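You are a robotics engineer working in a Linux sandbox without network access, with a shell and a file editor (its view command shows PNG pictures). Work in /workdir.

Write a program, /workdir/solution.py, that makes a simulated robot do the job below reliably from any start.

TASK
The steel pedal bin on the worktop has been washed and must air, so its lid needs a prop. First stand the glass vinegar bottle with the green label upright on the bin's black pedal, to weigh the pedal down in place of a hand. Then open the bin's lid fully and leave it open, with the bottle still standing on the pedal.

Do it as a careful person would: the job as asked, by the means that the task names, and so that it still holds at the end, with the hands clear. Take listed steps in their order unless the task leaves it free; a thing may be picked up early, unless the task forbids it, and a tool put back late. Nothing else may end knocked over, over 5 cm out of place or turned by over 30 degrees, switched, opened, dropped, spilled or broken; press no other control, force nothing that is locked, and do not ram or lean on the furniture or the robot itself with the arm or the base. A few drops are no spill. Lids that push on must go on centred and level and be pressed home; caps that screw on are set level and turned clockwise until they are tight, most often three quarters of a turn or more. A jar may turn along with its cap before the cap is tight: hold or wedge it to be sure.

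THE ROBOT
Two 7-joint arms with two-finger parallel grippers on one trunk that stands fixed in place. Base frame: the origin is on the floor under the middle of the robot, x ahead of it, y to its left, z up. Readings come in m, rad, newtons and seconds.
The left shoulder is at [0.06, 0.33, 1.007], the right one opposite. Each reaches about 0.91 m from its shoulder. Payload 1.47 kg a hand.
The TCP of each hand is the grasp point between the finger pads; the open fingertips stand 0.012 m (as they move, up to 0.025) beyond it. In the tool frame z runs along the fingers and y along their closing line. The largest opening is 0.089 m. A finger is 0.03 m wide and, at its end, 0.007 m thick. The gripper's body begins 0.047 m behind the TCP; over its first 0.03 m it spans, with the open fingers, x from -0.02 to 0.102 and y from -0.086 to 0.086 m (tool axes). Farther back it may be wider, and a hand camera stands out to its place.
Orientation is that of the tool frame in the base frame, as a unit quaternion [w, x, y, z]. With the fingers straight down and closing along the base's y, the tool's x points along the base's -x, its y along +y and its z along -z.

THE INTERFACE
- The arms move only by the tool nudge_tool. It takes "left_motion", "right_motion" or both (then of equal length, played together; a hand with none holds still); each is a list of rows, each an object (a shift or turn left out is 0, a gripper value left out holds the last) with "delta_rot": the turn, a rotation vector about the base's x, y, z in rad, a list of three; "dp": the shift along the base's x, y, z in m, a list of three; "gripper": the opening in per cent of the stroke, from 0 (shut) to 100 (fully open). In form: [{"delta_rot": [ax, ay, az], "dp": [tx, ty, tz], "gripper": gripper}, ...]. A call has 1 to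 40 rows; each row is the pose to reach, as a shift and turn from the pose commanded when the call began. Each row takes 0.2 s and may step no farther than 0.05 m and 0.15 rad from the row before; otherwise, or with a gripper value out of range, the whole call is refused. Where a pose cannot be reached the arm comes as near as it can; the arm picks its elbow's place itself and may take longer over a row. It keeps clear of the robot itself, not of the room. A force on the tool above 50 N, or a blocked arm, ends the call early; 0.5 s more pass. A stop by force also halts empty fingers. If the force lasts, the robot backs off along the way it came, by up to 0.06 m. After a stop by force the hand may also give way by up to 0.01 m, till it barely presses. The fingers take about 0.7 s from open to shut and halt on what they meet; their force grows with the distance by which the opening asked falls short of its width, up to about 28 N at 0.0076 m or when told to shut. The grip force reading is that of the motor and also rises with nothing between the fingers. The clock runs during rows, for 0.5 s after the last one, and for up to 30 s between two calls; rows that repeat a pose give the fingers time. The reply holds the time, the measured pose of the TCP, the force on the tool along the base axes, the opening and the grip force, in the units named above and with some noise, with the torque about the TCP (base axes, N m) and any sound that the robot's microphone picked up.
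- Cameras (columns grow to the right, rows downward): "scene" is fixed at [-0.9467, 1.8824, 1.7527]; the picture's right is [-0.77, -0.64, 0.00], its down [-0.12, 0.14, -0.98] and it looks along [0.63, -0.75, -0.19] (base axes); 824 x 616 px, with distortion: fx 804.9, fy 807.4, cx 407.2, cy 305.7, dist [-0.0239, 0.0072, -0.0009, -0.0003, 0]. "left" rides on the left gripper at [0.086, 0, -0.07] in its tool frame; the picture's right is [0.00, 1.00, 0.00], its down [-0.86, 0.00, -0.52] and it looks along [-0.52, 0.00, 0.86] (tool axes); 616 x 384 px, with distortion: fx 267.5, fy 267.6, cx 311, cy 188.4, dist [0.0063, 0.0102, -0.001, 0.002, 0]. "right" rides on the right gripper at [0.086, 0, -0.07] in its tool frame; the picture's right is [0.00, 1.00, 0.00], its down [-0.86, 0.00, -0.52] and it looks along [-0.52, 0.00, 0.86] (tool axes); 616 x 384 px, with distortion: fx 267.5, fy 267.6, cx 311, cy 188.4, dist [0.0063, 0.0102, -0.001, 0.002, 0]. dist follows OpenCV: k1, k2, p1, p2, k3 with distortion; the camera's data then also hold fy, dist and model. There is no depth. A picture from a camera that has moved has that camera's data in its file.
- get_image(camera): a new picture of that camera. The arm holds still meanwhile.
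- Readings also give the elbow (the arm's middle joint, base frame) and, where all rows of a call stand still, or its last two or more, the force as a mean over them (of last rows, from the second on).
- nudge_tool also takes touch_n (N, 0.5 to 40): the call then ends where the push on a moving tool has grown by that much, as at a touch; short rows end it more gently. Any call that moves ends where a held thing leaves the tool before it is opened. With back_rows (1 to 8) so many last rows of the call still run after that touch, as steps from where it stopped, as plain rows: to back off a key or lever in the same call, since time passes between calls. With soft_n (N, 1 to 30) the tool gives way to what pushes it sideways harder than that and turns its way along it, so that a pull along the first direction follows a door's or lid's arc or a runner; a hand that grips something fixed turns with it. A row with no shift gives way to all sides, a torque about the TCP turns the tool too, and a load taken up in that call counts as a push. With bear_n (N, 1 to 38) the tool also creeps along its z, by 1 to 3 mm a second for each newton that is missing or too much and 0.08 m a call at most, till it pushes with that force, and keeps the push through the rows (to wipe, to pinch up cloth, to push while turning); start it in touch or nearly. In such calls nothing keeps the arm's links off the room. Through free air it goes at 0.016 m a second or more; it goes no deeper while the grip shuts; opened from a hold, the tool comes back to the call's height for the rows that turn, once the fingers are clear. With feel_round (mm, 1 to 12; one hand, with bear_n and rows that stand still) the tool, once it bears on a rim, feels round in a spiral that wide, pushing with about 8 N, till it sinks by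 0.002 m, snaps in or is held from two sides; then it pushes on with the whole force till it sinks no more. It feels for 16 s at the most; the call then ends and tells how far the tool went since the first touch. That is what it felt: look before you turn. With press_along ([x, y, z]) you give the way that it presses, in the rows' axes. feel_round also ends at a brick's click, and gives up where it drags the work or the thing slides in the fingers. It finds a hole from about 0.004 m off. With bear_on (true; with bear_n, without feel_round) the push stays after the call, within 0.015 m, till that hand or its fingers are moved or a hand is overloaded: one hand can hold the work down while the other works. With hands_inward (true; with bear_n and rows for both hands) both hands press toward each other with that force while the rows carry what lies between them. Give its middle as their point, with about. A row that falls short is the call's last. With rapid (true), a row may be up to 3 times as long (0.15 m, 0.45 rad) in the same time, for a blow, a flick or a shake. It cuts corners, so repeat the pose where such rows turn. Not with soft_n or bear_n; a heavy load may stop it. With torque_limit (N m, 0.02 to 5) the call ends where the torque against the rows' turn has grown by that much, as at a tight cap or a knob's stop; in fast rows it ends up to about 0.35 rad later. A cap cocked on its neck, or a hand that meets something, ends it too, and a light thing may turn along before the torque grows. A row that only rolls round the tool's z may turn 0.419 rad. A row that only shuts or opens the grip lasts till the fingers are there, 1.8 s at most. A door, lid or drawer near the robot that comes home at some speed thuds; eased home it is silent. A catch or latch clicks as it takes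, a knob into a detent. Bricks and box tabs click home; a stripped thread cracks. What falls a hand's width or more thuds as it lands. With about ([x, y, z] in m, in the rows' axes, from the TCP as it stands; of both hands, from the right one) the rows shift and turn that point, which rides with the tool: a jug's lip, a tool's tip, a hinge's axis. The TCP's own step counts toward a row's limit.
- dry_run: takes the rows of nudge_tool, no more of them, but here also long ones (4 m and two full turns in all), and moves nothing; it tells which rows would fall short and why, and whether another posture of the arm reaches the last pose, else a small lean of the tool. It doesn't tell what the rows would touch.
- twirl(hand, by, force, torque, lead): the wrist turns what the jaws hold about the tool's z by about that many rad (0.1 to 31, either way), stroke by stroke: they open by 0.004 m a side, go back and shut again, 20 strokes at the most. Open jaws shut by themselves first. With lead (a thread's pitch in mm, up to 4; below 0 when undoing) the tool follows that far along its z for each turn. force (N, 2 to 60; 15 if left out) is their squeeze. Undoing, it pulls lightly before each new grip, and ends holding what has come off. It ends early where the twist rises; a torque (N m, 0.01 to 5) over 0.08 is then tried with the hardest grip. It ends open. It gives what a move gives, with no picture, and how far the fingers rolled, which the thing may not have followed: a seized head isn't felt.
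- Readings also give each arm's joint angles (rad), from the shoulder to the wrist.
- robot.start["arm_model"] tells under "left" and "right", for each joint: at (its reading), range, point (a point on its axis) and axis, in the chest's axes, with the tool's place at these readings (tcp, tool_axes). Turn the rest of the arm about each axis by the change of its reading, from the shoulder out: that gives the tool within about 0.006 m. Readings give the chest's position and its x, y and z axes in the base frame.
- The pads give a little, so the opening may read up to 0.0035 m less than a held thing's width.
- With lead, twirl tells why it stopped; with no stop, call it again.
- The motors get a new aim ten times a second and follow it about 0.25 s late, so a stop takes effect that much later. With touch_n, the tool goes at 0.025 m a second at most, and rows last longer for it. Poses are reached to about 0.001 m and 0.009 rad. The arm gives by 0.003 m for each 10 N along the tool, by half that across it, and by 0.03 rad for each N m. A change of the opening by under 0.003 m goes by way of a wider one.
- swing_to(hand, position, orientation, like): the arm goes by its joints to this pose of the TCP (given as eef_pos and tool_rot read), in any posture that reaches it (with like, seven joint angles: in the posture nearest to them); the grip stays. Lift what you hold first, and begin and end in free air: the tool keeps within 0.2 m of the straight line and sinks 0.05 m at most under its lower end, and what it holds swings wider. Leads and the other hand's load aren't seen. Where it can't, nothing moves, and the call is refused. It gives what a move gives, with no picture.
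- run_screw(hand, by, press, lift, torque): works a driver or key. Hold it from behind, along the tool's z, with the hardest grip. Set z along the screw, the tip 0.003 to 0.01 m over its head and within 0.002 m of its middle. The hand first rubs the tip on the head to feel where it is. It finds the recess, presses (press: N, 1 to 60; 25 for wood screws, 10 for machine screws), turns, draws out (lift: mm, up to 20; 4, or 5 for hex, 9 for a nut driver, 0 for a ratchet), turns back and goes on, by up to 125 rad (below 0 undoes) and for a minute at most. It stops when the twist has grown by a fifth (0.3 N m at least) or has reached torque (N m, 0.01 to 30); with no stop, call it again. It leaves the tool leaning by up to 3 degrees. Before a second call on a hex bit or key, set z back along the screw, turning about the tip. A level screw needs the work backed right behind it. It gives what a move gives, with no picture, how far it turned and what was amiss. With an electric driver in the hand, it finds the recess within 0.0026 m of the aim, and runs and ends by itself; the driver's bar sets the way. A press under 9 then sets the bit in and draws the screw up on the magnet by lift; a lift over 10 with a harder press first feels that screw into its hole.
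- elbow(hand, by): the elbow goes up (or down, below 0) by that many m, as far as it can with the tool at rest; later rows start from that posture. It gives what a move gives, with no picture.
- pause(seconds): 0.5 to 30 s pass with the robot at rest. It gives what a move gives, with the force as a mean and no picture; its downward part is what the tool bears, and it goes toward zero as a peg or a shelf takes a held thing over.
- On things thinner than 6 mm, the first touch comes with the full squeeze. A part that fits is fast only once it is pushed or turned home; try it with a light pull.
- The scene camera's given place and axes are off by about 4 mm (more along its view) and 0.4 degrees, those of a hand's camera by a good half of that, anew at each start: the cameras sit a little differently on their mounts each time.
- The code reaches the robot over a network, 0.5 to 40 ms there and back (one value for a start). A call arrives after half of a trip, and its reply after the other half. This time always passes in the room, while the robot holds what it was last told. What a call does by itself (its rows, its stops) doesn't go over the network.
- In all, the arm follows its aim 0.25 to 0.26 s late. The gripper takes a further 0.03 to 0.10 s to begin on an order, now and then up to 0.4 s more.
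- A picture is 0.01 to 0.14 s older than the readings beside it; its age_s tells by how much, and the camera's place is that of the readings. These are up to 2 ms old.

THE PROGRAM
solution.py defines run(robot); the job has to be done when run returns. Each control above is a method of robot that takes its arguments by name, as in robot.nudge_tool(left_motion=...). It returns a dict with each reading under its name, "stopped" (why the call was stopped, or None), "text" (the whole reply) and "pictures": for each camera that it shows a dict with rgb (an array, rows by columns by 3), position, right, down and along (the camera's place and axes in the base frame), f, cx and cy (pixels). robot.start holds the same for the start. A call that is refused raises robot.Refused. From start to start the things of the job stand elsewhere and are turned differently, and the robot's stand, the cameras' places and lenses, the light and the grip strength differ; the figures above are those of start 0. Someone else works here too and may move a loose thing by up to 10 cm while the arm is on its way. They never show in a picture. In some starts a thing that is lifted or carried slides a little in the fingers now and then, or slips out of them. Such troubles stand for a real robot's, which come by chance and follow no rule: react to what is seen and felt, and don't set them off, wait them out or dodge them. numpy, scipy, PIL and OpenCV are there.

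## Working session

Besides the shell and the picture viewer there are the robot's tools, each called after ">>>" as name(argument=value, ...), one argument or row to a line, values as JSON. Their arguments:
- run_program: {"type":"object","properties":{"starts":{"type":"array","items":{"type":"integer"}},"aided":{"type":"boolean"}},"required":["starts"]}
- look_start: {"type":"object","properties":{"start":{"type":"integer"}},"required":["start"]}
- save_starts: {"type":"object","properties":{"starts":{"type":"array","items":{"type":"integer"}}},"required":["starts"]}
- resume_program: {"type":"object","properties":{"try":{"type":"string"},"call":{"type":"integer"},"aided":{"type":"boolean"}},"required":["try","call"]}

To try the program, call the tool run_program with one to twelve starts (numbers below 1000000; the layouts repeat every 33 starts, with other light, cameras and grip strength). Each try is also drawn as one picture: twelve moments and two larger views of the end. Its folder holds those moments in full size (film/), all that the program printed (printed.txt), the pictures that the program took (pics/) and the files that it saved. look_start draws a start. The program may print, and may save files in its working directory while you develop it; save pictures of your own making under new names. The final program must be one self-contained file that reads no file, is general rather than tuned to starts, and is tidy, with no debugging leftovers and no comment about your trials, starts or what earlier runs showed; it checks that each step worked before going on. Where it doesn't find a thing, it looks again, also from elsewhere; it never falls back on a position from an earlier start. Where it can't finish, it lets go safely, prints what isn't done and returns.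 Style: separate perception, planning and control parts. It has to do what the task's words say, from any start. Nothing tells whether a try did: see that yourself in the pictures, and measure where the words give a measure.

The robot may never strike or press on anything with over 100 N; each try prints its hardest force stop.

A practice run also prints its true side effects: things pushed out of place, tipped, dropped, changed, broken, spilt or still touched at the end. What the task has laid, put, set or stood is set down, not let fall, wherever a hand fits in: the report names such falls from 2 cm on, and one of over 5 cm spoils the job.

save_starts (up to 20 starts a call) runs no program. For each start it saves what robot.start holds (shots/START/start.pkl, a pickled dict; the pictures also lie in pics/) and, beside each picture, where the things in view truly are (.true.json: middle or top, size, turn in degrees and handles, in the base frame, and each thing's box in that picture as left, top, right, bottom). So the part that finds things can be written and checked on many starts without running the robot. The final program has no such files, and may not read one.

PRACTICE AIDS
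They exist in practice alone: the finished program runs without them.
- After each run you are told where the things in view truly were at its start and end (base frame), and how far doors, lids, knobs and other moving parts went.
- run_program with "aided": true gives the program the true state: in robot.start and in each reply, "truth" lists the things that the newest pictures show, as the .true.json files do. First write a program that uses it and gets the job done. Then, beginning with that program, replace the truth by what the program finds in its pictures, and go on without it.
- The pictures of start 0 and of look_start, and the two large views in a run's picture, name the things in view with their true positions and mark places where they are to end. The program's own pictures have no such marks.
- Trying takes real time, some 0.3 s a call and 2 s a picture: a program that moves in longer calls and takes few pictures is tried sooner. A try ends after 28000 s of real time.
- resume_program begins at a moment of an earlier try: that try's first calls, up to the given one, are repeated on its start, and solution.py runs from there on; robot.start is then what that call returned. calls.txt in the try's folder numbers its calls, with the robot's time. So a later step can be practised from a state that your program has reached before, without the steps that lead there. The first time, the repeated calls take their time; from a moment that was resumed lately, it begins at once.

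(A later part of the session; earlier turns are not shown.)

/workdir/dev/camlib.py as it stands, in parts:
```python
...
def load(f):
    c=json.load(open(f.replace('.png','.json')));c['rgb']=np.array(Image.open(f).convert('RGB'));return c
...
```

```bash
cd /workdir; cat dev/p2_planning.py
```

```text
# ======================================================================================
# Planning
# ======================================================================================

# Spheres round the links of the left arm, stretched upward, from its shoulder:
# link, x, y, z, radius. The right arm is its mirror image.
ARM_SPHERES = np.array([
    (0, 0, 0, -0.20, 0.062), (0, 0, 0, -0.12, 0.056),
    (1, 0, 0, -0.06, 0.056), (1, 0, 0, 0, 0.058), (1, 0, -0.06, 0, 0.058),
    (2, 0, -0.08, 0, 0.055), (2, 0, -0.08, 0.055, 0.055), (2, 0, -0.072, 0.11, 0.058),
    (2, 0, -0.01, 0.115, 0.058), (2, 0, 0, 0.17, 0.052),
    (3, 0, 0, 0.22, 0.052), (3, 0.045, -0.022, 0.285, 0.056), (3, 0.052, 0.05, 0.293, 0.054),
    (4, 0.052, 0.07, 0.293, 0.052), (4, 0.015, 0.07, 0.335, 0.05), (4, -0.02, 0.062, 0.38, 0.052),
    (4, -0.025, 0, 0.385, 0.052), (4, -0.025, 0, 0.44, 0.048),
    (5, -0.025, 0, 0.49, 0.046), (5, -0.025, 0.045, 0.53, 0.04), (5, -0.025, 0.06, 0.585, 0.038),
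    (5, -0.025, 0.05, 0.635, 0.046),
    (6, -0.025, -0.015, 0.635, 0.052), (6, -0.101, 0, 0.625, 0.052), (6, -0.101, 0, 0.69, 0.046)])

# Spheres round the hand in the tool frame: x, y, z, radius, share of the opening added to y.
HAND_SPHERES = np.array([
    (0, 0, -0.135, 0.046, 0), (0, 0.017, -0.092, 0.036, 0), (0, -0.017, -0.092, 0.036, 0),
    (0.086, 0, -0.072, 0.028, 0), (0.05, 0, -0.11, 0.02, 0),
    (0, 0.034, -0.062, 0.022, 0.35), (0, -0.034, -0.062, 0.022, -0.35),
    (0, 0.008, -0.028, 0.016, 0.5), (0, -0.008, -0.028, 0.016, -0.5),
    (0, 0.0, 0.004, 0.016, 0.5), (0, 0.0, 0.004, 0.016, -0.5)])

SPHERE_LINK = np.r_[ARM_SPHERES[:, 0], np.full(len(HAND_SPHERES), 7)].astype(int)
SPHERE_RADIUS = np.r_[ARM_SPHERES[:, 4], HAND_SPHERES[:, 3]]
IS_FINGER = np.arange(len(SPHERE_LINK)) >= len(SPHERE_LINK) - 4
IS_MOBILE = SPHERE_LINK >= 3
SPHERE_MARGIN = np.where(SPHERE_LINK == 7, 0.003, 0.025)
SELF_PAIRS = np.array([(i, j) for i, a in enumerate(SPHERE_LINK) for j, b in enumerate(SPHERE_LINK)
                       if b - a >= 3]).T

MAST = np.array([(-0.10, 0, z, 0.04) for z in np.arange(0.85, 1.5, 0.05)] + [(-0.08, 0, 1.55, 0.11)])
STRAIGHT_ELBOW = 0.55
ROUTE_BOWS = ((0, 0), (0.07, 0), (0.17, 0), (0.05, -0.08), (0.05, 0.1), (0.15, -0.08), (0.17, 0.12))  # up, outward

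GRIP_HEIGHT = BOTTLE_HEIGHT - 0.018
APPROACH = 0.14
RETREAT = 0.105
APPROACH_SLOPE = np.radians(55)
APPROACH_OPENING = 0.066
RELEASE_OPENING = 0.053
CARRY_LIFT = 0.018
HOVER_LIFT = 0.015
AT_WALL = np.array([0.1525, 0.016, PEDAL_TOP])
OVER_PEDAL = AT_WALL + [0.0075, 0, 0]
BESIDE_PEDAL = np.array([0.162, 0.097, 0.0])
FOOT_SWING = np.radians(4.0)  # more than it takes to bring the foot from OVER_PEDAL to the wall

TAB_HOLD = np.array([0.130, 0.0, BIN_HEIGHT + 0.003])
LID_RELEASED = np.radians(62)  # past the angle at which the bottle outweighs the lid
LID_NEARLY_OPEN = np.radians(88)
LID_OVERTRAVEL = np.radians(98)


def least_motion(jacobian, error):
    gram = jacobian @ jacobian.transpose(0, 2, 1) + 2.5e-5 * np.eye(6)
    return (jacobian.transpose(0, 2, 1) @ np.linalg.solve(gram, error[..., None]))[..., 0]


class Chain:
    """Kinematics of one arm, for many postures at once."""

    def __init__(self, side, start):
        model = start["arm_model"][side]
        chest, axes = np.array(start["chest position"]), np.array(start["chest axes"])
        self.point = chest + np.array(model["point"]) @ axes
        self.axis = unit(np.array(model["axis"]) @ axes)
        self.tcp = chest + np.array(model["tcp"]) @ axes
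        self.tool = Rotation.from_matrix((np.array(model["tool_axes"]) @ axes).T).as_matrix()
        self.at = np.array(model["at"])
        self.shoulder = self.point[1]
        self.low, self.high = (np.array(model["range"]) + [0.05, -0.05]).T
        self.skew = np.cross(np.eye(3), self.axis[:, None, :])
        rot, shift = self.links(np.zeros((1, 7)))
        link = SPHERE_LINK[:len(ARM_SPHERES)]
        stretched = self.shoulder + ARM_SPHERES[:, 1:4] * [1, 1 if side == "left" else -1, 1]
        self.arm_centres = np.einsum("kji,kj->ki", rot[0, link], stretched - shift[0, link])

    def links(self, q):
        """Each link's turn and shift from where the model has it."""
        rot = np.tile(np.eye(3), (len(q), 8, 1, 1))
        shift = np.zeros((len(q), 8, 3))
        for i, (skew, point) in enumerate(zip(self.skew, self.point)):
            angle = (q[:, i] - self.at[i])[:, None, None]
            joint = np.eye(3) + np.sin(angle) * skew + (1 - np.cos(angle)) * (skew @ skew)
            rot[:, i + 1] = rot[:, i] @ joint
            shift[:, i + 1] = shift[:, i] + (rot[:, i] - rot[:, i + 1]) @ point
        return rot, shift

    def pose(self, q):
        """The tool's positions and orientations, and the Jacobians."""
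        rot, shift = self.links(q)
        position = rot[:, 7] @ self.tcp + shift[:, 7]
        axis = np.einsum("nkij,kj->nki", rot[:, :7], self.axis)
        point = np.einsum("nkij,kj->nki", rot[:, :7], self.point) + shift[:, :7]
        jacobian = np.concatenate([np.cross(axis, position[:, None] - point), axis], 2)
        return position, rot[:, 7] @ self.tool, jacobian.transpose(0, 2, 1)

    def spheres(self, q, opening):
        rot, shift = self.links(q)
        hand = HAND_SPHERES[:, :3] + np.outer(HAND_SPHERES[:, 4], [0, opening, 0])
        centres = np.vstack([self.arm_centres, self.tcp + hand @ self.tool.T])
        return np.einsum("nkij,kj->nki", rot[:, SPHERE_LINK], centres) + shift[:, SPHERE_LINK]

    def step(self, q, position, orientation):
        """The least joint motion toward the poses, as the arm itself picks it, and the error left before it."""
        now, rot, jacobian = self.pose(q)
        gap = orientation @ rot.transpose(0, 2, 1)
        sine = 0.5 * (gap - gap.transpose(0, 2, 1))[:, [2, 0, 1], [1, 2, 0]]
        angle = np.arctan2(np.linalg.norm(sine, axis=1), (np.trace(gap, axis1=1, axis2=2) - 1) / 2)
        error = np.hstack([position - now, unit(sine) * angle[:, None]])
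        change = least_motion(jacobian, error)
        allowed = np.clip(q + change, self.low, self.high) - q
        at_stop = np.abs(allowed - change) > 1e-9
        if at_stop.any():
            forced = allowed * at_stop
            change = forced + least_motion(jacobian * ~at_stop[:, None], error - (jacobian @ forced[..., None])[..., 0])
        change /= np.maximum(1, np.abs(change).max(1, keepdims=True) / 0.5)
        return q + change, np.linalg.norm(error * [1, 1, 1, 0.2, 0.2, 0.2], axis=1)

    def elbow_height(self, q):
        rot, shift = self.links(q)
        return (rot[:, 3] @ self.point[3] + shift[:, 3])[:, 2]

    def elbow_moved(self, q, sense):
        """Postures with the same tool poses and the elbow moved up (sense 1) or down (-1) by a stretch."""
        position, orientation, _ = self.pose(q)
        for _ in range(5):
            free = 0.12 * np.linalg.svd(self.pose(q)[2])[2][:, -1]
            gain = sense * (self.elbow_height(q + free) - self.elbow_height(q - free))
            moved = q + free * np.sign(gain)[:, None]
            able = (np.abs(gain) > 0.005) & (np.minimum(moved - self.low, self.high - moved).min(1) > 0)
            q = self.step(np.where(able[:, None], moved, q), position, orientation)[0]
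        return q


def cylinder_distance(points, centre, radius, bottom, top):
    """Signed distance to an upright cylinder."""
    radial = np.hypot(points[..., 0] - centre[0], points[..., 1] - centre[1]) - radius
    return corner_distance(radial, np.maximum(bottom - points[..., 2], points[..., 2] - top))


def corner_distance(a, b):
    """Signed distance to the overlap of two square-set regions, from the distance to each."""
    return np.hypot(np.maximum(a, 0), np.maximum(b, 0)) + np.minimum(np.maximum(a, b), 0)


@dataclass(frozen=True)
class Room:
    """What a moving arm has to keep clear of."""
    bin: Bin
    others: np.ndarray  # spheres of the mast and the other arm
    shoulder: np.ndarray
    surveyed: bool = True  # else anything as tall as the bottle may stand anywhere
    bottle: np.ndarray | None = None  # foot of the bottle, if it stands in the way
    lid: float | None = 0.0  # its angle; None while the hand moves it

    def distance(self, points):
        local = self.bin.to_local(points)
        out, side, up = local[..., 0], local[..., 1], local[..., 2]
        parts = [up + 0.04, cylinder_distance(local, (0, 0), LID_RADIUS, 0, BIN_HEIGHT)]
        if self.surveyed:
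            parts += [corner_distance(out - 0.24, up - 0.07),  # the worktop and low things on it
                      out + 0.21,  # tall things and cupboards at its back
                      0.85 - np.abs(side)]
        else:
            reach = np.linalg.norm((points - self.shoulder)[..., :2], axis=-1)
            parts += [corner_distance(up - BOTTLE_HEIGHT, 0.3 - reach),
                      cylinder_distance(local, (0, 0), TAB_EDGE + 0.02, 0, LID_TOP)]
        if self.lid is not None:
            shut = on_lid(local, -self.lid)
            parts += [cylinder_distance(shut, (0, 0), LID_RADIUS, BIN_HEIGHT, LID_TOP),
                      cylinder_distance(shut, (0.105, 0), 0.045, BIN_HEIGHT, BIN_HEIGHT + 0.012)]
        if self.bottle is not None:
            parts += [cylinder_distance(points - self.bottle, (0, 0), BOTTLE_RADIUS + 0.008, 0, 0.17),
                      cylinder_distance(points - self.bottle, (0, 0), CAP_RADIUS + 0.008, 0, BOTTLE_HEIGHT)]
        return np.minimum.reduce(parts)

    def clearance(self, chain, q, opening):
        """The room to spare, beyond the margins, in each posture: of the arm and of the hand."""
        centres = chain.spheres(q, opening)
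        free = self.distance(centres) - SPHERE_RADIUS - SPHERE_MARGIN
        free[:, ~IS_MOBILE] = 1
        if self.lid is None:
            free[:, IS_FINGER] = 1
        square = (centres ** 2).sum(2)
        apart = square[..., None] + (self.others[:, :3] ** 2).sum(1) - 2 * centres @ self.others[:, :3].T
        apart = (np.sqrt(np.maximum(apart, 0)) - self.others[:, 3]).min(2) - SPHERE_RADIUS - 0.02
        i, j = SELF_PAIRS
        own = square[:, i] + square[:, j] - 2 * (centres @ centres.transpose(0, 2, 1))[:, i, j]
        own = (np.sqrt(np.maximum(own, 0)) - SPHERE_RADIUS[i] - SPHERE_RADIUS[j]).min(1) - 0.005
        arm = np.minimum.reduce([free[:, SPHERE_LINK < 7].min(1), apart[:, SPHERE_LINK >= 2].min(1), own])
        return arm, free[:, SPHERE_LINK == 7].min(1)


@dataclass(frozen=True)
class Option:
    """One way to do a step: its settings, the tool poses on the way and how much it is disliked."""
    settings: object
    poses: list
    cost: float = 0.0


@dataclass(frozen=True)
class Plan:
    settings: object
    route: list  # the poses that lead to the option's first pose
    moves_elbow: bool  # up or down, once there
    posture: np.ndarray  # the joints that this should give
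    cost: float


def trace(chain, q, positions, orientations, room, openings, least=(0.0, 0.0)):
    """Follow paths as the arm would; return which stay clear, their last postures and their costs."""
    alive = np.arange(len(q))
    travel, strain = np.zeros(len(q)), np.zeros(len(q))
    for t, opening in enumerate(openings):
        before = q
        for _ in range(3):
            q, error = chain.step(q, positions[alive, t], orientations[alive, t])
        limit = np.minimum(q - chain.low, chain.high - q).min(1)
        bend = q[:, 3] - STRAIGHT_ELBOW
        jump = np.abs(q - before).max(1)
        arm, hand = room.clearance(chain, q, opening)
        strain = np.maximum(strain, 60 * np.maximum(0, 0.05 - arm) + 100 * np.maximum(0, 0.015 - hand)
                            + 4 * np.maximum(0, 0.25 - limit) + 8 * np.maximum(0, 0.3 - bend)
                            + 4 * np.maximum(0, jump - 0.3))
        travel = travel + jump
        keep = (error < 0.002) & (limit > -0.01) & (bend > 0) & (jump < 0.7) & (arm > least[0]) & (hand > least[1])
        alive, q, travel, strain = alive[keep], q[keep], travel[keep], strain[keep]
        if not len(q):
            break
    return alive, q, strain + 0.15 * travel


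def routes(shoulder, start, goal, count=18):
    """Paths between two poses that sweep round the shoulder: straight or bowed, turning either way."""
    share = np.linspace(0, 1, count + 1)[1:]
    bow = np.minimum(1, 4 * np.minimum(share, 1 - share))[:, None]
    a, b = start[0] - shoulder, goal[0] - shoulder
    sweep = wrap(bearing(b) - bearing(a))
    radial = heading(bearing(a) + share * sweep)
    radius = np.interp(share, (0, 1), (np.hypot(*a[:2]), np.hypot(*b[:2])))[:, None]
    middle = shoulder + radius * radial + (a[2] + share * (b[2] - a[2]))[:, None] * UP
    short = wrap(bearing(goal[1][:, 1]) - bearing(start[1][:, 1]))
    paths = []
    for yaw in (short, short - np.copysign(2 * np.pi, short)):
        rest = turn_vector(turn(-yaw * UP) @ goal[1] @ start[1].T)
        orientations = turn(np.outer(share * yaw, UP)) @ turn(np.outer(share, rest)) @ start[1]
        paths += [(middle + bow * (lift * UP + out * radial), orientations) for lift, out in ROUTE_BOWS]
    return paths


def plan_motion(chain, q_now, opening, room, options, work_room, work_openings):
    """The best plan that leads from the present posture through one of the options, or None.

    opening and room hold on the way to an option, work_room and work_openings along its poses.
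    """
    positions = np.array([[pose[0] for pose in option.poses] for option in options])
    orientations = np.array([[pose[1] for pose in option.poses] for option in options])
    firsts = np.hstack([positions[:, 0], orientations[:, 0].reshape(-1, 9)]).round(5)
    _, leaders, group = np.unique(firsts, axis=0, return_index=True, return_inverse=True)

    start = [part[0] for part in chain.pose(q_now[None])[:2]]
    ways = [(g, *path) for g, k in enumerate(leaders) for path in routes(chain.shoulder, start, options[k].poses[0])]
    goal, way_positions, way_orientations = (np.array(part) for part in zip(*ways))
    least = [min(0.0, spare[0] - 0.003) for spare in room.clearance(chain, q_now[None], opening)]
    alive, q, cost = trace(chain, np.tile(q_now, (len(ways), 1)), way_positions, way_orientations,
                           room, [opening] * way_positions.shape[1], least)
    arrivals = []
    for k in np.argsort(cost):
        if all(goal[way] != goal[alive[k]] or np.abs(q[k] - other).max() > 0.3 for way, other, _, _ in arrivals):
            arrivals.append((alive[k], q[k], False, cost[k]))
    if not arrivals:
        return None
    level = list(arrivals)
    for sense in (1, -1):
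        q = np.array([arrival[1] for arrival in level])
        for extra in (0.8, 1.2):
            before, q = q, chain.elbow_moved(q, sense)
            arrivals += [(way, moved, True, cost + extra) for (way, _, _, cost), moved, change
                         in zip(level, q, np.abs(q - before).max(1)) if change > 0.15]

    pairs = [(k, arrival) for arrival in arrivals for k in np.flatnonzero(group.ravel() == goal[arrival[0]])]
    which = np.array([k for k, _ in pairs])
    alive, _, cost = trace(chain, np.array([arrival[1] for _, arrival in pairs]), positions[which],
                           orientations[which], work_room, work_openings)
    if not len(alive):
        return None
    cost += [options[pairs[index][0]].cost + 0.5 * pairs[index][1][3] for index in alive]
    k, (way, posture, moves_elbow, _) = pairs[alive[np.argmin(cost)]]
    route = list(zip(way_positions[way], way_orientations[way]))
    return Plan(options[k].settings, route, moves_elbow, posture, cost.min())


def tool_orientation(yaw, pitch):
    """Fingers pointing along yaw and down by pitch, closing level, with the camera below them."""
    along = np.cos(pitch) * heading(yaw) - np.sin(pitch) * UP
    across = np.cross(UP, heading(yaw))
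    return np.column_stack([np.cross(across, along), across, along])


def blend(a, b, count):
    """Evenly spaced poses that lead on from pose a to pose b."""
    spin = turn_vector(b[1] @ a[1].T)
    return [(a[0] + s * (b[0] - a[0]), turn(s * spin) @ a[1]) for s in np.linspace(0, 1, count + 1)[1:]]


def look_options(mount, target, centre, azimuth, spread, distances, heights):
    """Tool poses that aim the hand's camera at target from round about centre."""
    offset, axis = mount
    options = []
    for swing, distance, height in product(np.linspace(-spread, spread, 5), distances, heights):
        eye = centre + distance * heading(azimuth + swing) + height * UP
        sight = unit(target - eye)
        orientation = tool_orientation(bearing(sight), np.arctan2(-axis[0], axis[2]) - np.arcsin(sight[2]))
        cost = 1.5 * abs(swing) + 8 * abs(distance - distances[0]) + 6 * abs(height - heights[0])
        pose = (eye - orientation @ offset, orientation)
        options.append(Option(pose, [pose], cost))
    return options


def on_pedal(bin_, foot):
    return bin_.to_local(foot)[2] > PEDAL_TOP / 2


@dataclass(frozen=True)
class Carry:
    """How the bottle is taken by its cap and where it is brought."""
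    pitch: float
    pick_yaw: float
    swivel: float  # about the vertical, on the way
    flank: int  # from which side the pedal is reached
    to_pedal: bool  # else the bottle is set down beside the pedal, to be taken anew

    def grasp(self, foot, back=0.0):
        """The tool's pose on the cap of a standing bottle, or this far back along the approach."""
        return backed_off((foot + GRIP_HEIGHT * UP, tool_orientation(self.pick_yaw, self.pitch)), back)

    def holding(self, bin_, local, lift):
        """The tool's pose with the bottle hanging over this place."""
        foot = bin_.to_base(local * [1, self.flank, 1]) + lift * UP
        return foot + GRIP_HEIGHT * UP, tool_orientation(self.pick_yaw + self.swivel, self.pitch)

    def transfer(self, bin_, foot, count=12):
        """Poses that carry the lifted bottle round the bin to the side of the pedal."""
        if on_pedal(bin_, foot):
            return blend(self.grasp(foot + CARRY_LIFT * UP), self.holding(bin_, OVER_PEDAL, HOVER_LIFT), count)
        start = bin_.to_local(foot)[:2]
        goal = BESIDE_PEDAL[:2] * [1, self.flank]
        poses = []
        for s in np.linspace(0, 1, count + 1)[1:]:
            point = start + s * (goal - start)
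            least = min(0.178, np.linalg.norm(start) + 0.1 * s)
            point = unit(point) * max(np.linalg.norm(point), least)
            poses.append((bin_.to_base([*point, CARRY_LIFT + GRIP_HEIGHT]),
                          tool_orientation(self.pick_yaw + s * self.swivel, self.pitch)))
        return poses

    def raised(self, bin_, foot):
        """The pose from which the bottle moves in over the pedal."""
        place = OVER_PEDAL if on_pedal(bin_, foot) else BESIDE_PEDAL + PEDAL_TOP * UP
        return self.holding(bin_, place, HOVER_LIFT)

    def poses(self, bin_, foot):
        poses = [self.grasp(foot, back) for back in np.linspace(APPROACH, 0, 4)] + self.transfer(bin_, foot)
        if self.to_pedal:
            position, orientation = self.holding(bin_, AT_WALL, 0)
            poses += [self.raised(bin_, foot), self.holding(bin_, OVER_PEDAL, HOVER_LIFT),
                      (position, turn(1.5 * FOOT_SWING * bin_.axes[:, 1]) @ orientation)]
        else:
            poses += [self.holding(bin_, BESIDE_PEDAL, 0)] * 3
        return poses + [backed_off(poses[-1], back) for back in np.linspace(0, RETREAT, 4)[1:]]


CARRY_OPENINGS = [APPROACH_OPENING] * 4 + [2 * CAP_RADIUS] * 14 + [RELEASE_OPENING] * 4


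def backed_off(pose, back):
    """The pose this far back and up from a grasp."""
    position, orientation = pose
    retreat = np.sin(APPROACH_SLOPE) * UP - np.cos(APPROACH_SLOPE) * heading(bearing(orientation[:, 2]))
    return position + back * retreat, orientation


def carry_options(bin_, foot, shoulder, to_pedal):
    flank = 1 if bin_.to_local(foot)[1] >= 0 else -1
    pitches = (50, 40, 58, 30, 20) if to_pedal else (45, 30, 15, 65, 80)
    skews = (0, -15, 15, -30, 30) if to_pedal else (0, -35, 35, -70, 70)
    options = []
    for pitch, swing, skew in product(pitches, range(-75, 76, 15), skews):
        pick_yaw = bearing(foot - shoulder) + np.radians(swing)
        swivel = wrap(bin_.front + np.pi + np.radians(skew) - pick_yaw)
        carry = Carry(np.radians(pitch), pick_yaw, swivel, flank, to_pedal)
        cost = abs(pitch - 48) / 30 + (abs(skew) / 25) ** 2 * to_pedal + 0.2 * abs(swivel)
        options.append(Option(carry, carry.poses(bin_, foot), cost))
    return options


@dataclass(frozen=True)
class Opening:
    """How the shut fingers raise the lid by its tab and then push it on from inside."""
    skew: float
    first_pitch: float
    last_pitch: float
    lever: float  # from the hinge to where the lid is pushed

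    def touching(self, bin_, point, angle, turned=1.0):
        """The tool's pose with the fingertips on this point of the lid's underside."""
        pitch = self.first_pitch + turned * (self.last_pitch - self.first_pitch)
        orientation = tool_orientation(bin_.front + np.pi + self.skew, pitch)
        normal = bin_.axes @ turn([0, -angle, 0]) @ UP
        tips = FINGERTIP @ orientation.T
        edge = tips[:2].mean(0)
        return bin_.to_base(on_lid(point, angle)) - edge - ((tips - edge) @ normal).max() * normal, orientation

    def under_tab(self, bin_, back=0.0):
        position, orientation = self.touching(bin_, TAB_HOLD, 0, 0)
        return position + bin_.axes @ [back, 0, 0.2 * back - 0.016], orientation

    def raising(self, bin_, first, last, count):
        return [self.touching(bin_, TAB_HOLD, angle, angle / LID_RELEASED) for angle in np.linspace(first, last, count)]

    def pushing(self, bin_, first, last, count):
        point = [HINGE[0] + self.lever, 0, BIN_HEIGHT]
        return [self.touching(bin_, point, angle) for angle in np.linspace(first, last, count)]

    def withdrawn(self, bin_):
        position, orientation = self.pushing(bin_, LID_OPEN, LID_OPEN, 1)[0]
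        return position + 0.2 * heading(bin_.front + self.skew) + 0.02 * UP, orientation

    def poses(self, bin_, from_shut):
        poses = self.pushing(bin_, LID_RELEASED - 0.05, LID_OVERTRAVEL, 5)
        poses += blend(poses[-1], self.withdrawn(bin_), 5)
        if not from_shut:
            return blend(poses[-1], poses[0], 3) + poses
        return [self.under_tab(bin_, 0.08), self.under_tab(bin_, 0.04), self.under_tab(bin_)] + self.raising(
            bin_, 0, LID_RELEASED, 10) + poses


def opening_options(bin_, from_shut):
    options = []
    for skew, first, last, lever in product((0, -15, 15, -30, 30), (25, 15, 38), (10, -5, -18), (0.2, 0.17)):
        opening = Opening(*np.radians([skew, first, last]), lever)
        cost = (abs(skew) / 30) ** 2 + abs(first - 25) / 30 + abs(last - 10) / 50 + 10 * (0.2 - lever)
        options.append(Option(opening, opening.poses(bin_, from_shut), cost))
    return options
```

```bash
cd /workdir; ls runs/013_start10 runs/013_start10/pics; cat dev/camlib.py dev/sheet.py; python3 - <<'E'
import json
v=json.load(open('runs/013_start10/views.json'))
for x in v: print(x['n'],x['camera'],x['step'],[t['name'] for t in x['truth']])
print(json.dumps(v[0]['truth'],indent=0)[:3000])
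E
cat runs/013_start10/pics/000_scene.json
```

```text
runs/013_start10:
calls.txt
film
film.png
log.txt
pics
printed.txt
solution.py
start.pkl
views.json

runs/013_start10/pics:
000_left.json
000_left.png
000_right.json
000_right.png
000_scene.json
000_scene.png
003_right.json
003_right.png
006_right.json
006_right.png
010_right.json
010_right.png
012_right.json
012_right.png
016_right.json
016_right.png
021_right.json
021_right.png
023_right.json
023_right.png
026_right.json
026_right.png
028_right.json
028_right.png
030_right.json
030_right.png
042_right.json
042_right.png
062_right.json
062_right.png
063_scene.json
063_scene.png
065_right.json
065_right.png
import numpy as np, json, cv2
from PIL import Image
def load(f):
    c=json.load(open(f.replace('.png','.json')));c['rgb']=np.array(Image.open(f).convert('RGB'));return c
def proj(c,P):
    P=np.asarray(P,float);d=P-np.array(c['position']);z=d@np.array(c['along']);x=d@np.array(c['right'])/z;y=d@np.array(c['down'])/z
    k1,k2,p1,p2,k3=c['dist'];r=x*x+y*y;g=1+k1*r+k2*r*r+k3*r**3
    return np.stack([c['cx']+c['f']*(x*g+2*p1*x*y+p2*(r+2*x*x)),c['cy']+c['fy']*(y*g+p1*(r+2*y*y)+2*p2*x*y)],-1)
def rect(c,o,a,b,na,nb,res,gain=1,grid=.01):
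    A,B=np.meshgrid(np.arange(-na,na,res),np.arange(-nb,nb,res))
    P=np.array(o)+A[...,None]*np.array(a)+B[...,None]*np.array(b)
    u=proj(c,P).astype(np.float32)
    im=np.clip(cv2.remap(c['rgb'],u[...,0],u[...,1],cv2.INTER_CUBIC)*float(gain),0,255).astype(np.uint8)
    m=(np.abs((A+res/2)%grid)<res*.99)&(np.abs((B+res/2)%(grid/4))<res*.99)|(np.abs((B+res/2)%grid)<res*.99)&(np.abs((A+res/2)%(grid/4))<res*.99)
    im[m]=(0,255,255);im[(np.abs(A)<res/2)|(np.abs(B)<res/2)]=(255,0,0)
    return im
import sys,glob
from PIL import Image,ImageDraw
out=sys.argv[1];cols=int(sys.argv[2]);sc=float(sys.argv[3]);fs=sys.argv[4:]
ims=[Image.open(f).convert('RGB') for f in fs]
w=int(max(i.width for i in ims)*sc);h=int(max(i.height for i in ims)*sc)
W=Image.new('RGB',(cols*w,-(-len(ims)//cols)*h))
for k,(i,f) in enumerate(zip(ims,fs)):
    i=i.resize((int(i.width*sc),int(i.height*sc)),Image.LANCZOS);ImageDraw.Draw(i).text((4,4),f[-30:],fill=(255,0,255),font_size=14);W.paste(i,(k%cols*w,k//cols*h))
W.save(out)
2 right survey_bin>look_at ['condiment bottle', 'pedal', 'pedal bin lid', 'lid', 'pedal bin']
4 right find_bottle>look_at ['condiment bottle', 'pedal', 'pedal bin lid', 'lid']
7 right weigh_pedal>pick ['condiment bottle', 'pedal', 'pedal bin lid', 'lid', 'skimmer']
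9 right weigh_pedal>pick ['condiment bottle', 'pedal', 'pedal bin lid', 'lid', 'skimmer', 'raw fish steak', 'raw fish steak', 'ramekin', 'raw fish steak', 'middle drawer', 'pedal bin', 'fish tray', 'raw fish steak']
12 right weigh_pedal>pick ['condiment bottle', 'pedal', 'pedal bin lid', 'lid', 'skimmer', 'raw fish steak', 'raw fish steak', 'ramekin', 'raw fish steak', 'middle drawer', 'fish tray', 'raw fish steak', 'pedal bin', 'raw fish steak', 'raw fish steak', 'sheet of paper towel']
16 right weigh_pedal>pick>check ['condiment bottle', 'pedal', 'pedal bin lid', 'lid', 'skimmer', 'raw fish steak', 'raw fish steak', 'ramekin', 'raw fish steak', 'middle drawer', 'fish tray', 'raw fish steak', 'raw fish steak', 'pedal bin', 'raw fish steak', 'sheet of paper towel']
18 right weigh_pedal>bring>check ['condiment bottle', 'pedal', 'pedal bin lid', 'lid', 'skimmer', 'raw fish steak', 'raw fish steak', 'ramekin', 'raw fish steak', 'middle drawer', 'fish tray', 'raw fish steak', 'raw fish steak', 'pedal bin', 'raw fish steak', 'sheet of paper towel']
20 right weigh_pedal>bring>check ['condiment bottle', 'pedal', 'pedal bin lid', 'lid', 'pedal bin', 'skimmer']
22 right weigh_pedal>bring>check ['condiment bottle', 'pedal', 'pedal bin lid', 'lid', 'pedal bin', 'skimmer']
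24 right weigh_pedal>bring>check ['condiment bottle', 'pedal', 'pedal bin lid', 'lid', 'pedal bin']
33 right weigh_pedal ['condiment bottle', 'pedal', 'pedal bin lid', 'lid', 'pedal bin']
47 right open_lid ['condiment bottle', 'pedal', 'pedal bin lid', 'lid']
48 scene open_lid ['condiment bottle', 'pedal', 'pedal bin lid', 'lid']
50 right open_lid>look_at ['condiment bottle', 'pedal', 'pedal bin lid', 'lid']
[
{
"name": "condiment bottle",
"centre": [
0.274,
-0.812,
1.03
],
"size": [
0.066,
0.066,
0.233
],
"yaw": 48.0,
"tilt": 0,
"foot_top_z": [
0.914,
1.147
]
},
{
"name": "pedal",
"centre": [
0.453,
-0.453,
0.953
],
"handles": [
[
0.45,
-0.45,
0.958
]
],
"moves": "turns",
"axis": [
-0.71,
-0.71,
0.0
],
"pivot": [
0.626,
-0.626,
0.95
],
"now": -0.0,
"shut_open": [
0.0,
6.0
]
},
{
"name": "pedal bin lid",
"centre": [
0.558,
-0.558,
1.277
],
"handles": [
[
0.462,
-0.462,
1.265
]
],
"moves": "turns",
"axis": [
0.71,
0.71,
0.0
],
"pivot": [
0.647,
-0.647,
1.263
],
"now": -0.0,
"shut_open": [
0.0,
94.0
]
},
{
"name": "lid",
"centre": [
0.274,
-0.812,
1.141
],
"size": [
0.032,
0.032,
0.018
],
"yaw": 48.0,
"tilt": 0,
"foot_top_z": [
1.132,
1.15
]
},
{
"name": "pedal bin",
"centre": [
0.559,
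-0.559,
1.086
],
"size": [
0.25,
0.25,
0.345
],
"yaw": -135.0,
"tilt": 0,
"foot_top_z": [
0.914,
1.259
]
}
]
{"position": [-0.2954, -0.6904, 2.1637], "right": [0.4633, -0.8862, 0.0], "down": [-0.6486, -0.3391, -0.6814], "along": [0.6039, 0.3157, -0.7319], "f": 568.5, "cx": 407.2, "cy": 305.7, "fy": 570.3, "dist": [-0.0239, 0.0072, -0.0009, -0.0003, 0], "model": "radial", "age_s": 0.044}
```

```bash
cd /workdir; python3 dev/sheet.py pics/seq10.png 3 1.0 runs/013_start10/pics/00[36]*.png runs/013_start10/pics/01*.png runs/013_start10/pics/021*.png runs/013_start10/pics/028*.png runs/013_start10/pics/030*.png runs/013_start10/pics/042*.png runs/013_start10/pics/062*.png runs/013_start10/pics/065*.png; python3 dev/sheet.py pics/first_looks.png 4 0.75 $(for d in runs/012* runs/013_start1[3-8] runs/010_start23 runs/010_start0; do ls $d/pics/*.png | sed -n 4p; done)
```

```text
(no output)
```

View /workdir/pics/seq10.png

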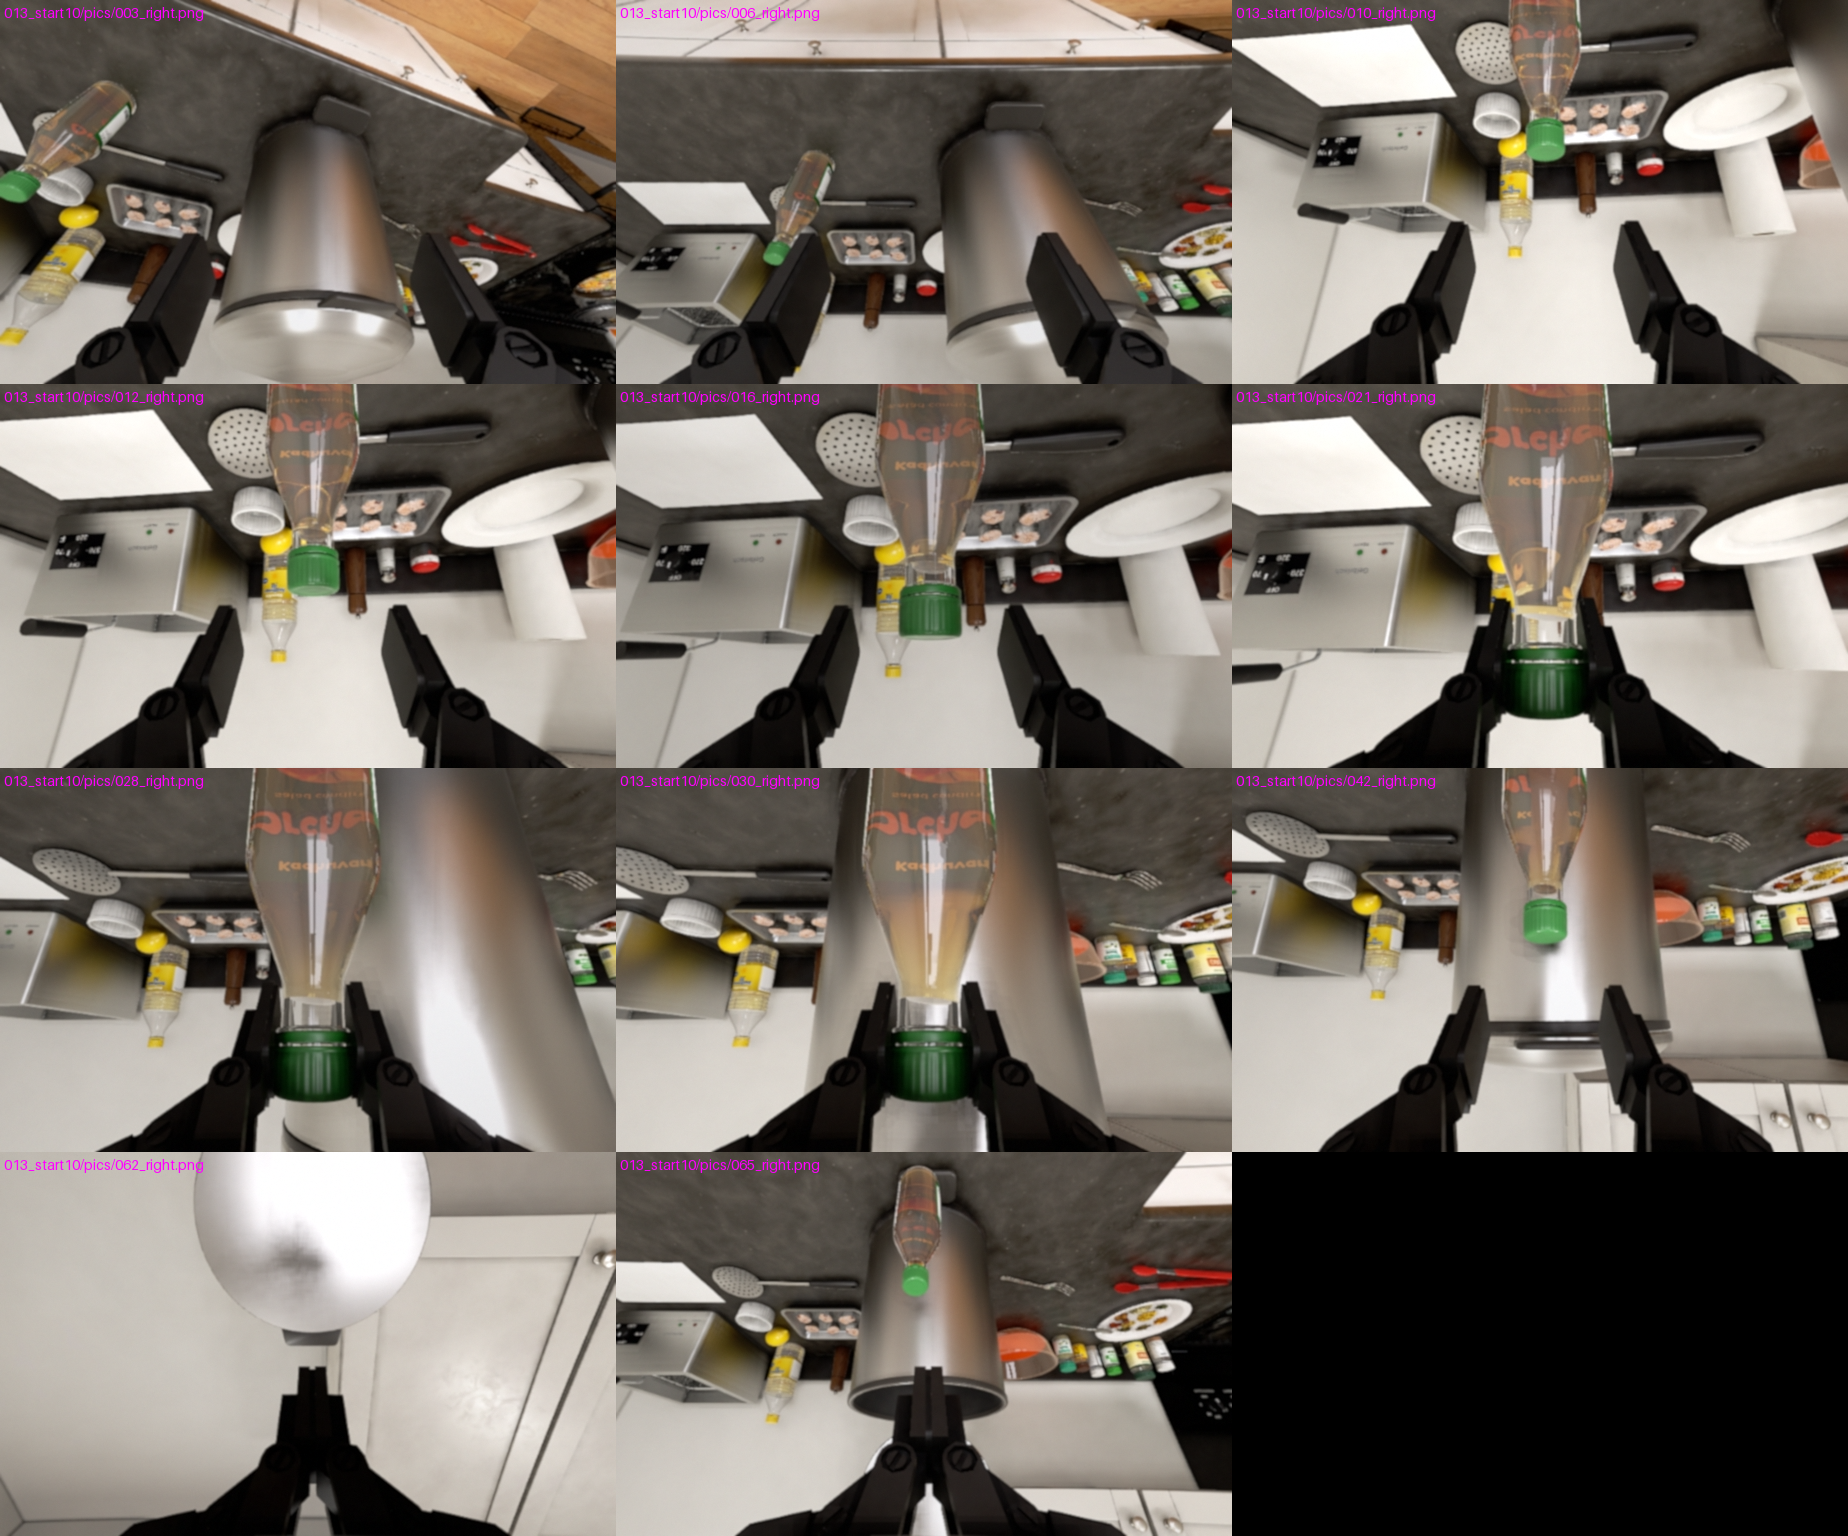

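View /workdir/pics/first_looks.png

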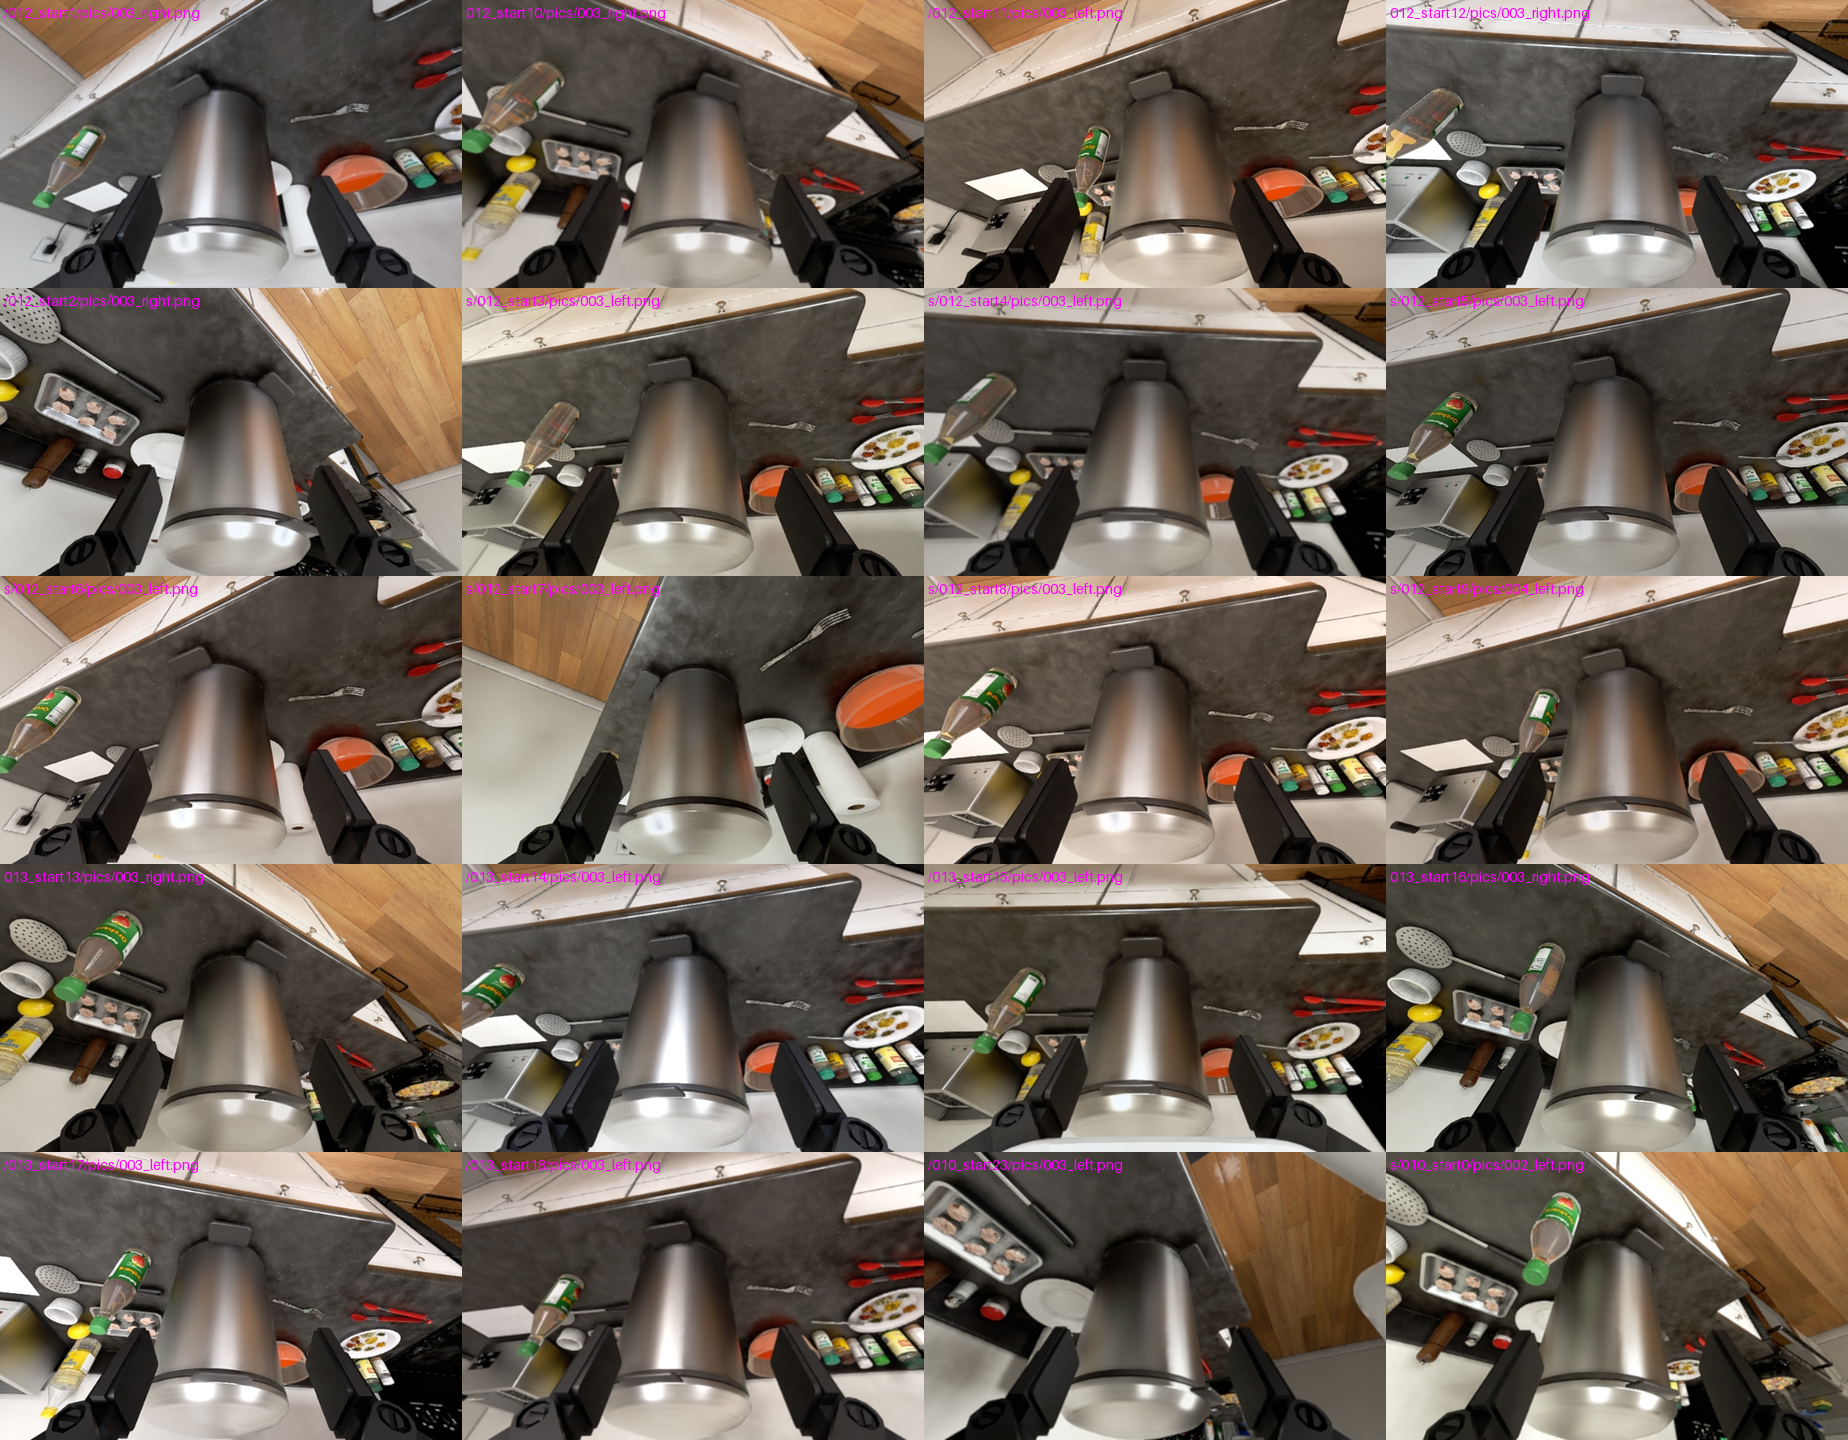

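```bash
cd /workdir; ls shots/0 shots/0/pics; python3 dev/sheet.py pics/sc_a.png 5 0.47 $(for i in $(seq 0 32); do ls shots/$i/pics/*scene.png; done)
```

```text
shots/0:
pics
start.pkl

shots/0/pics:
000_left.json
000_left.png
000_left.true.json
000_right.json
000_right.png
000_right.true.json
000_scene.json
000_scene.png
000_scene.true.json
```

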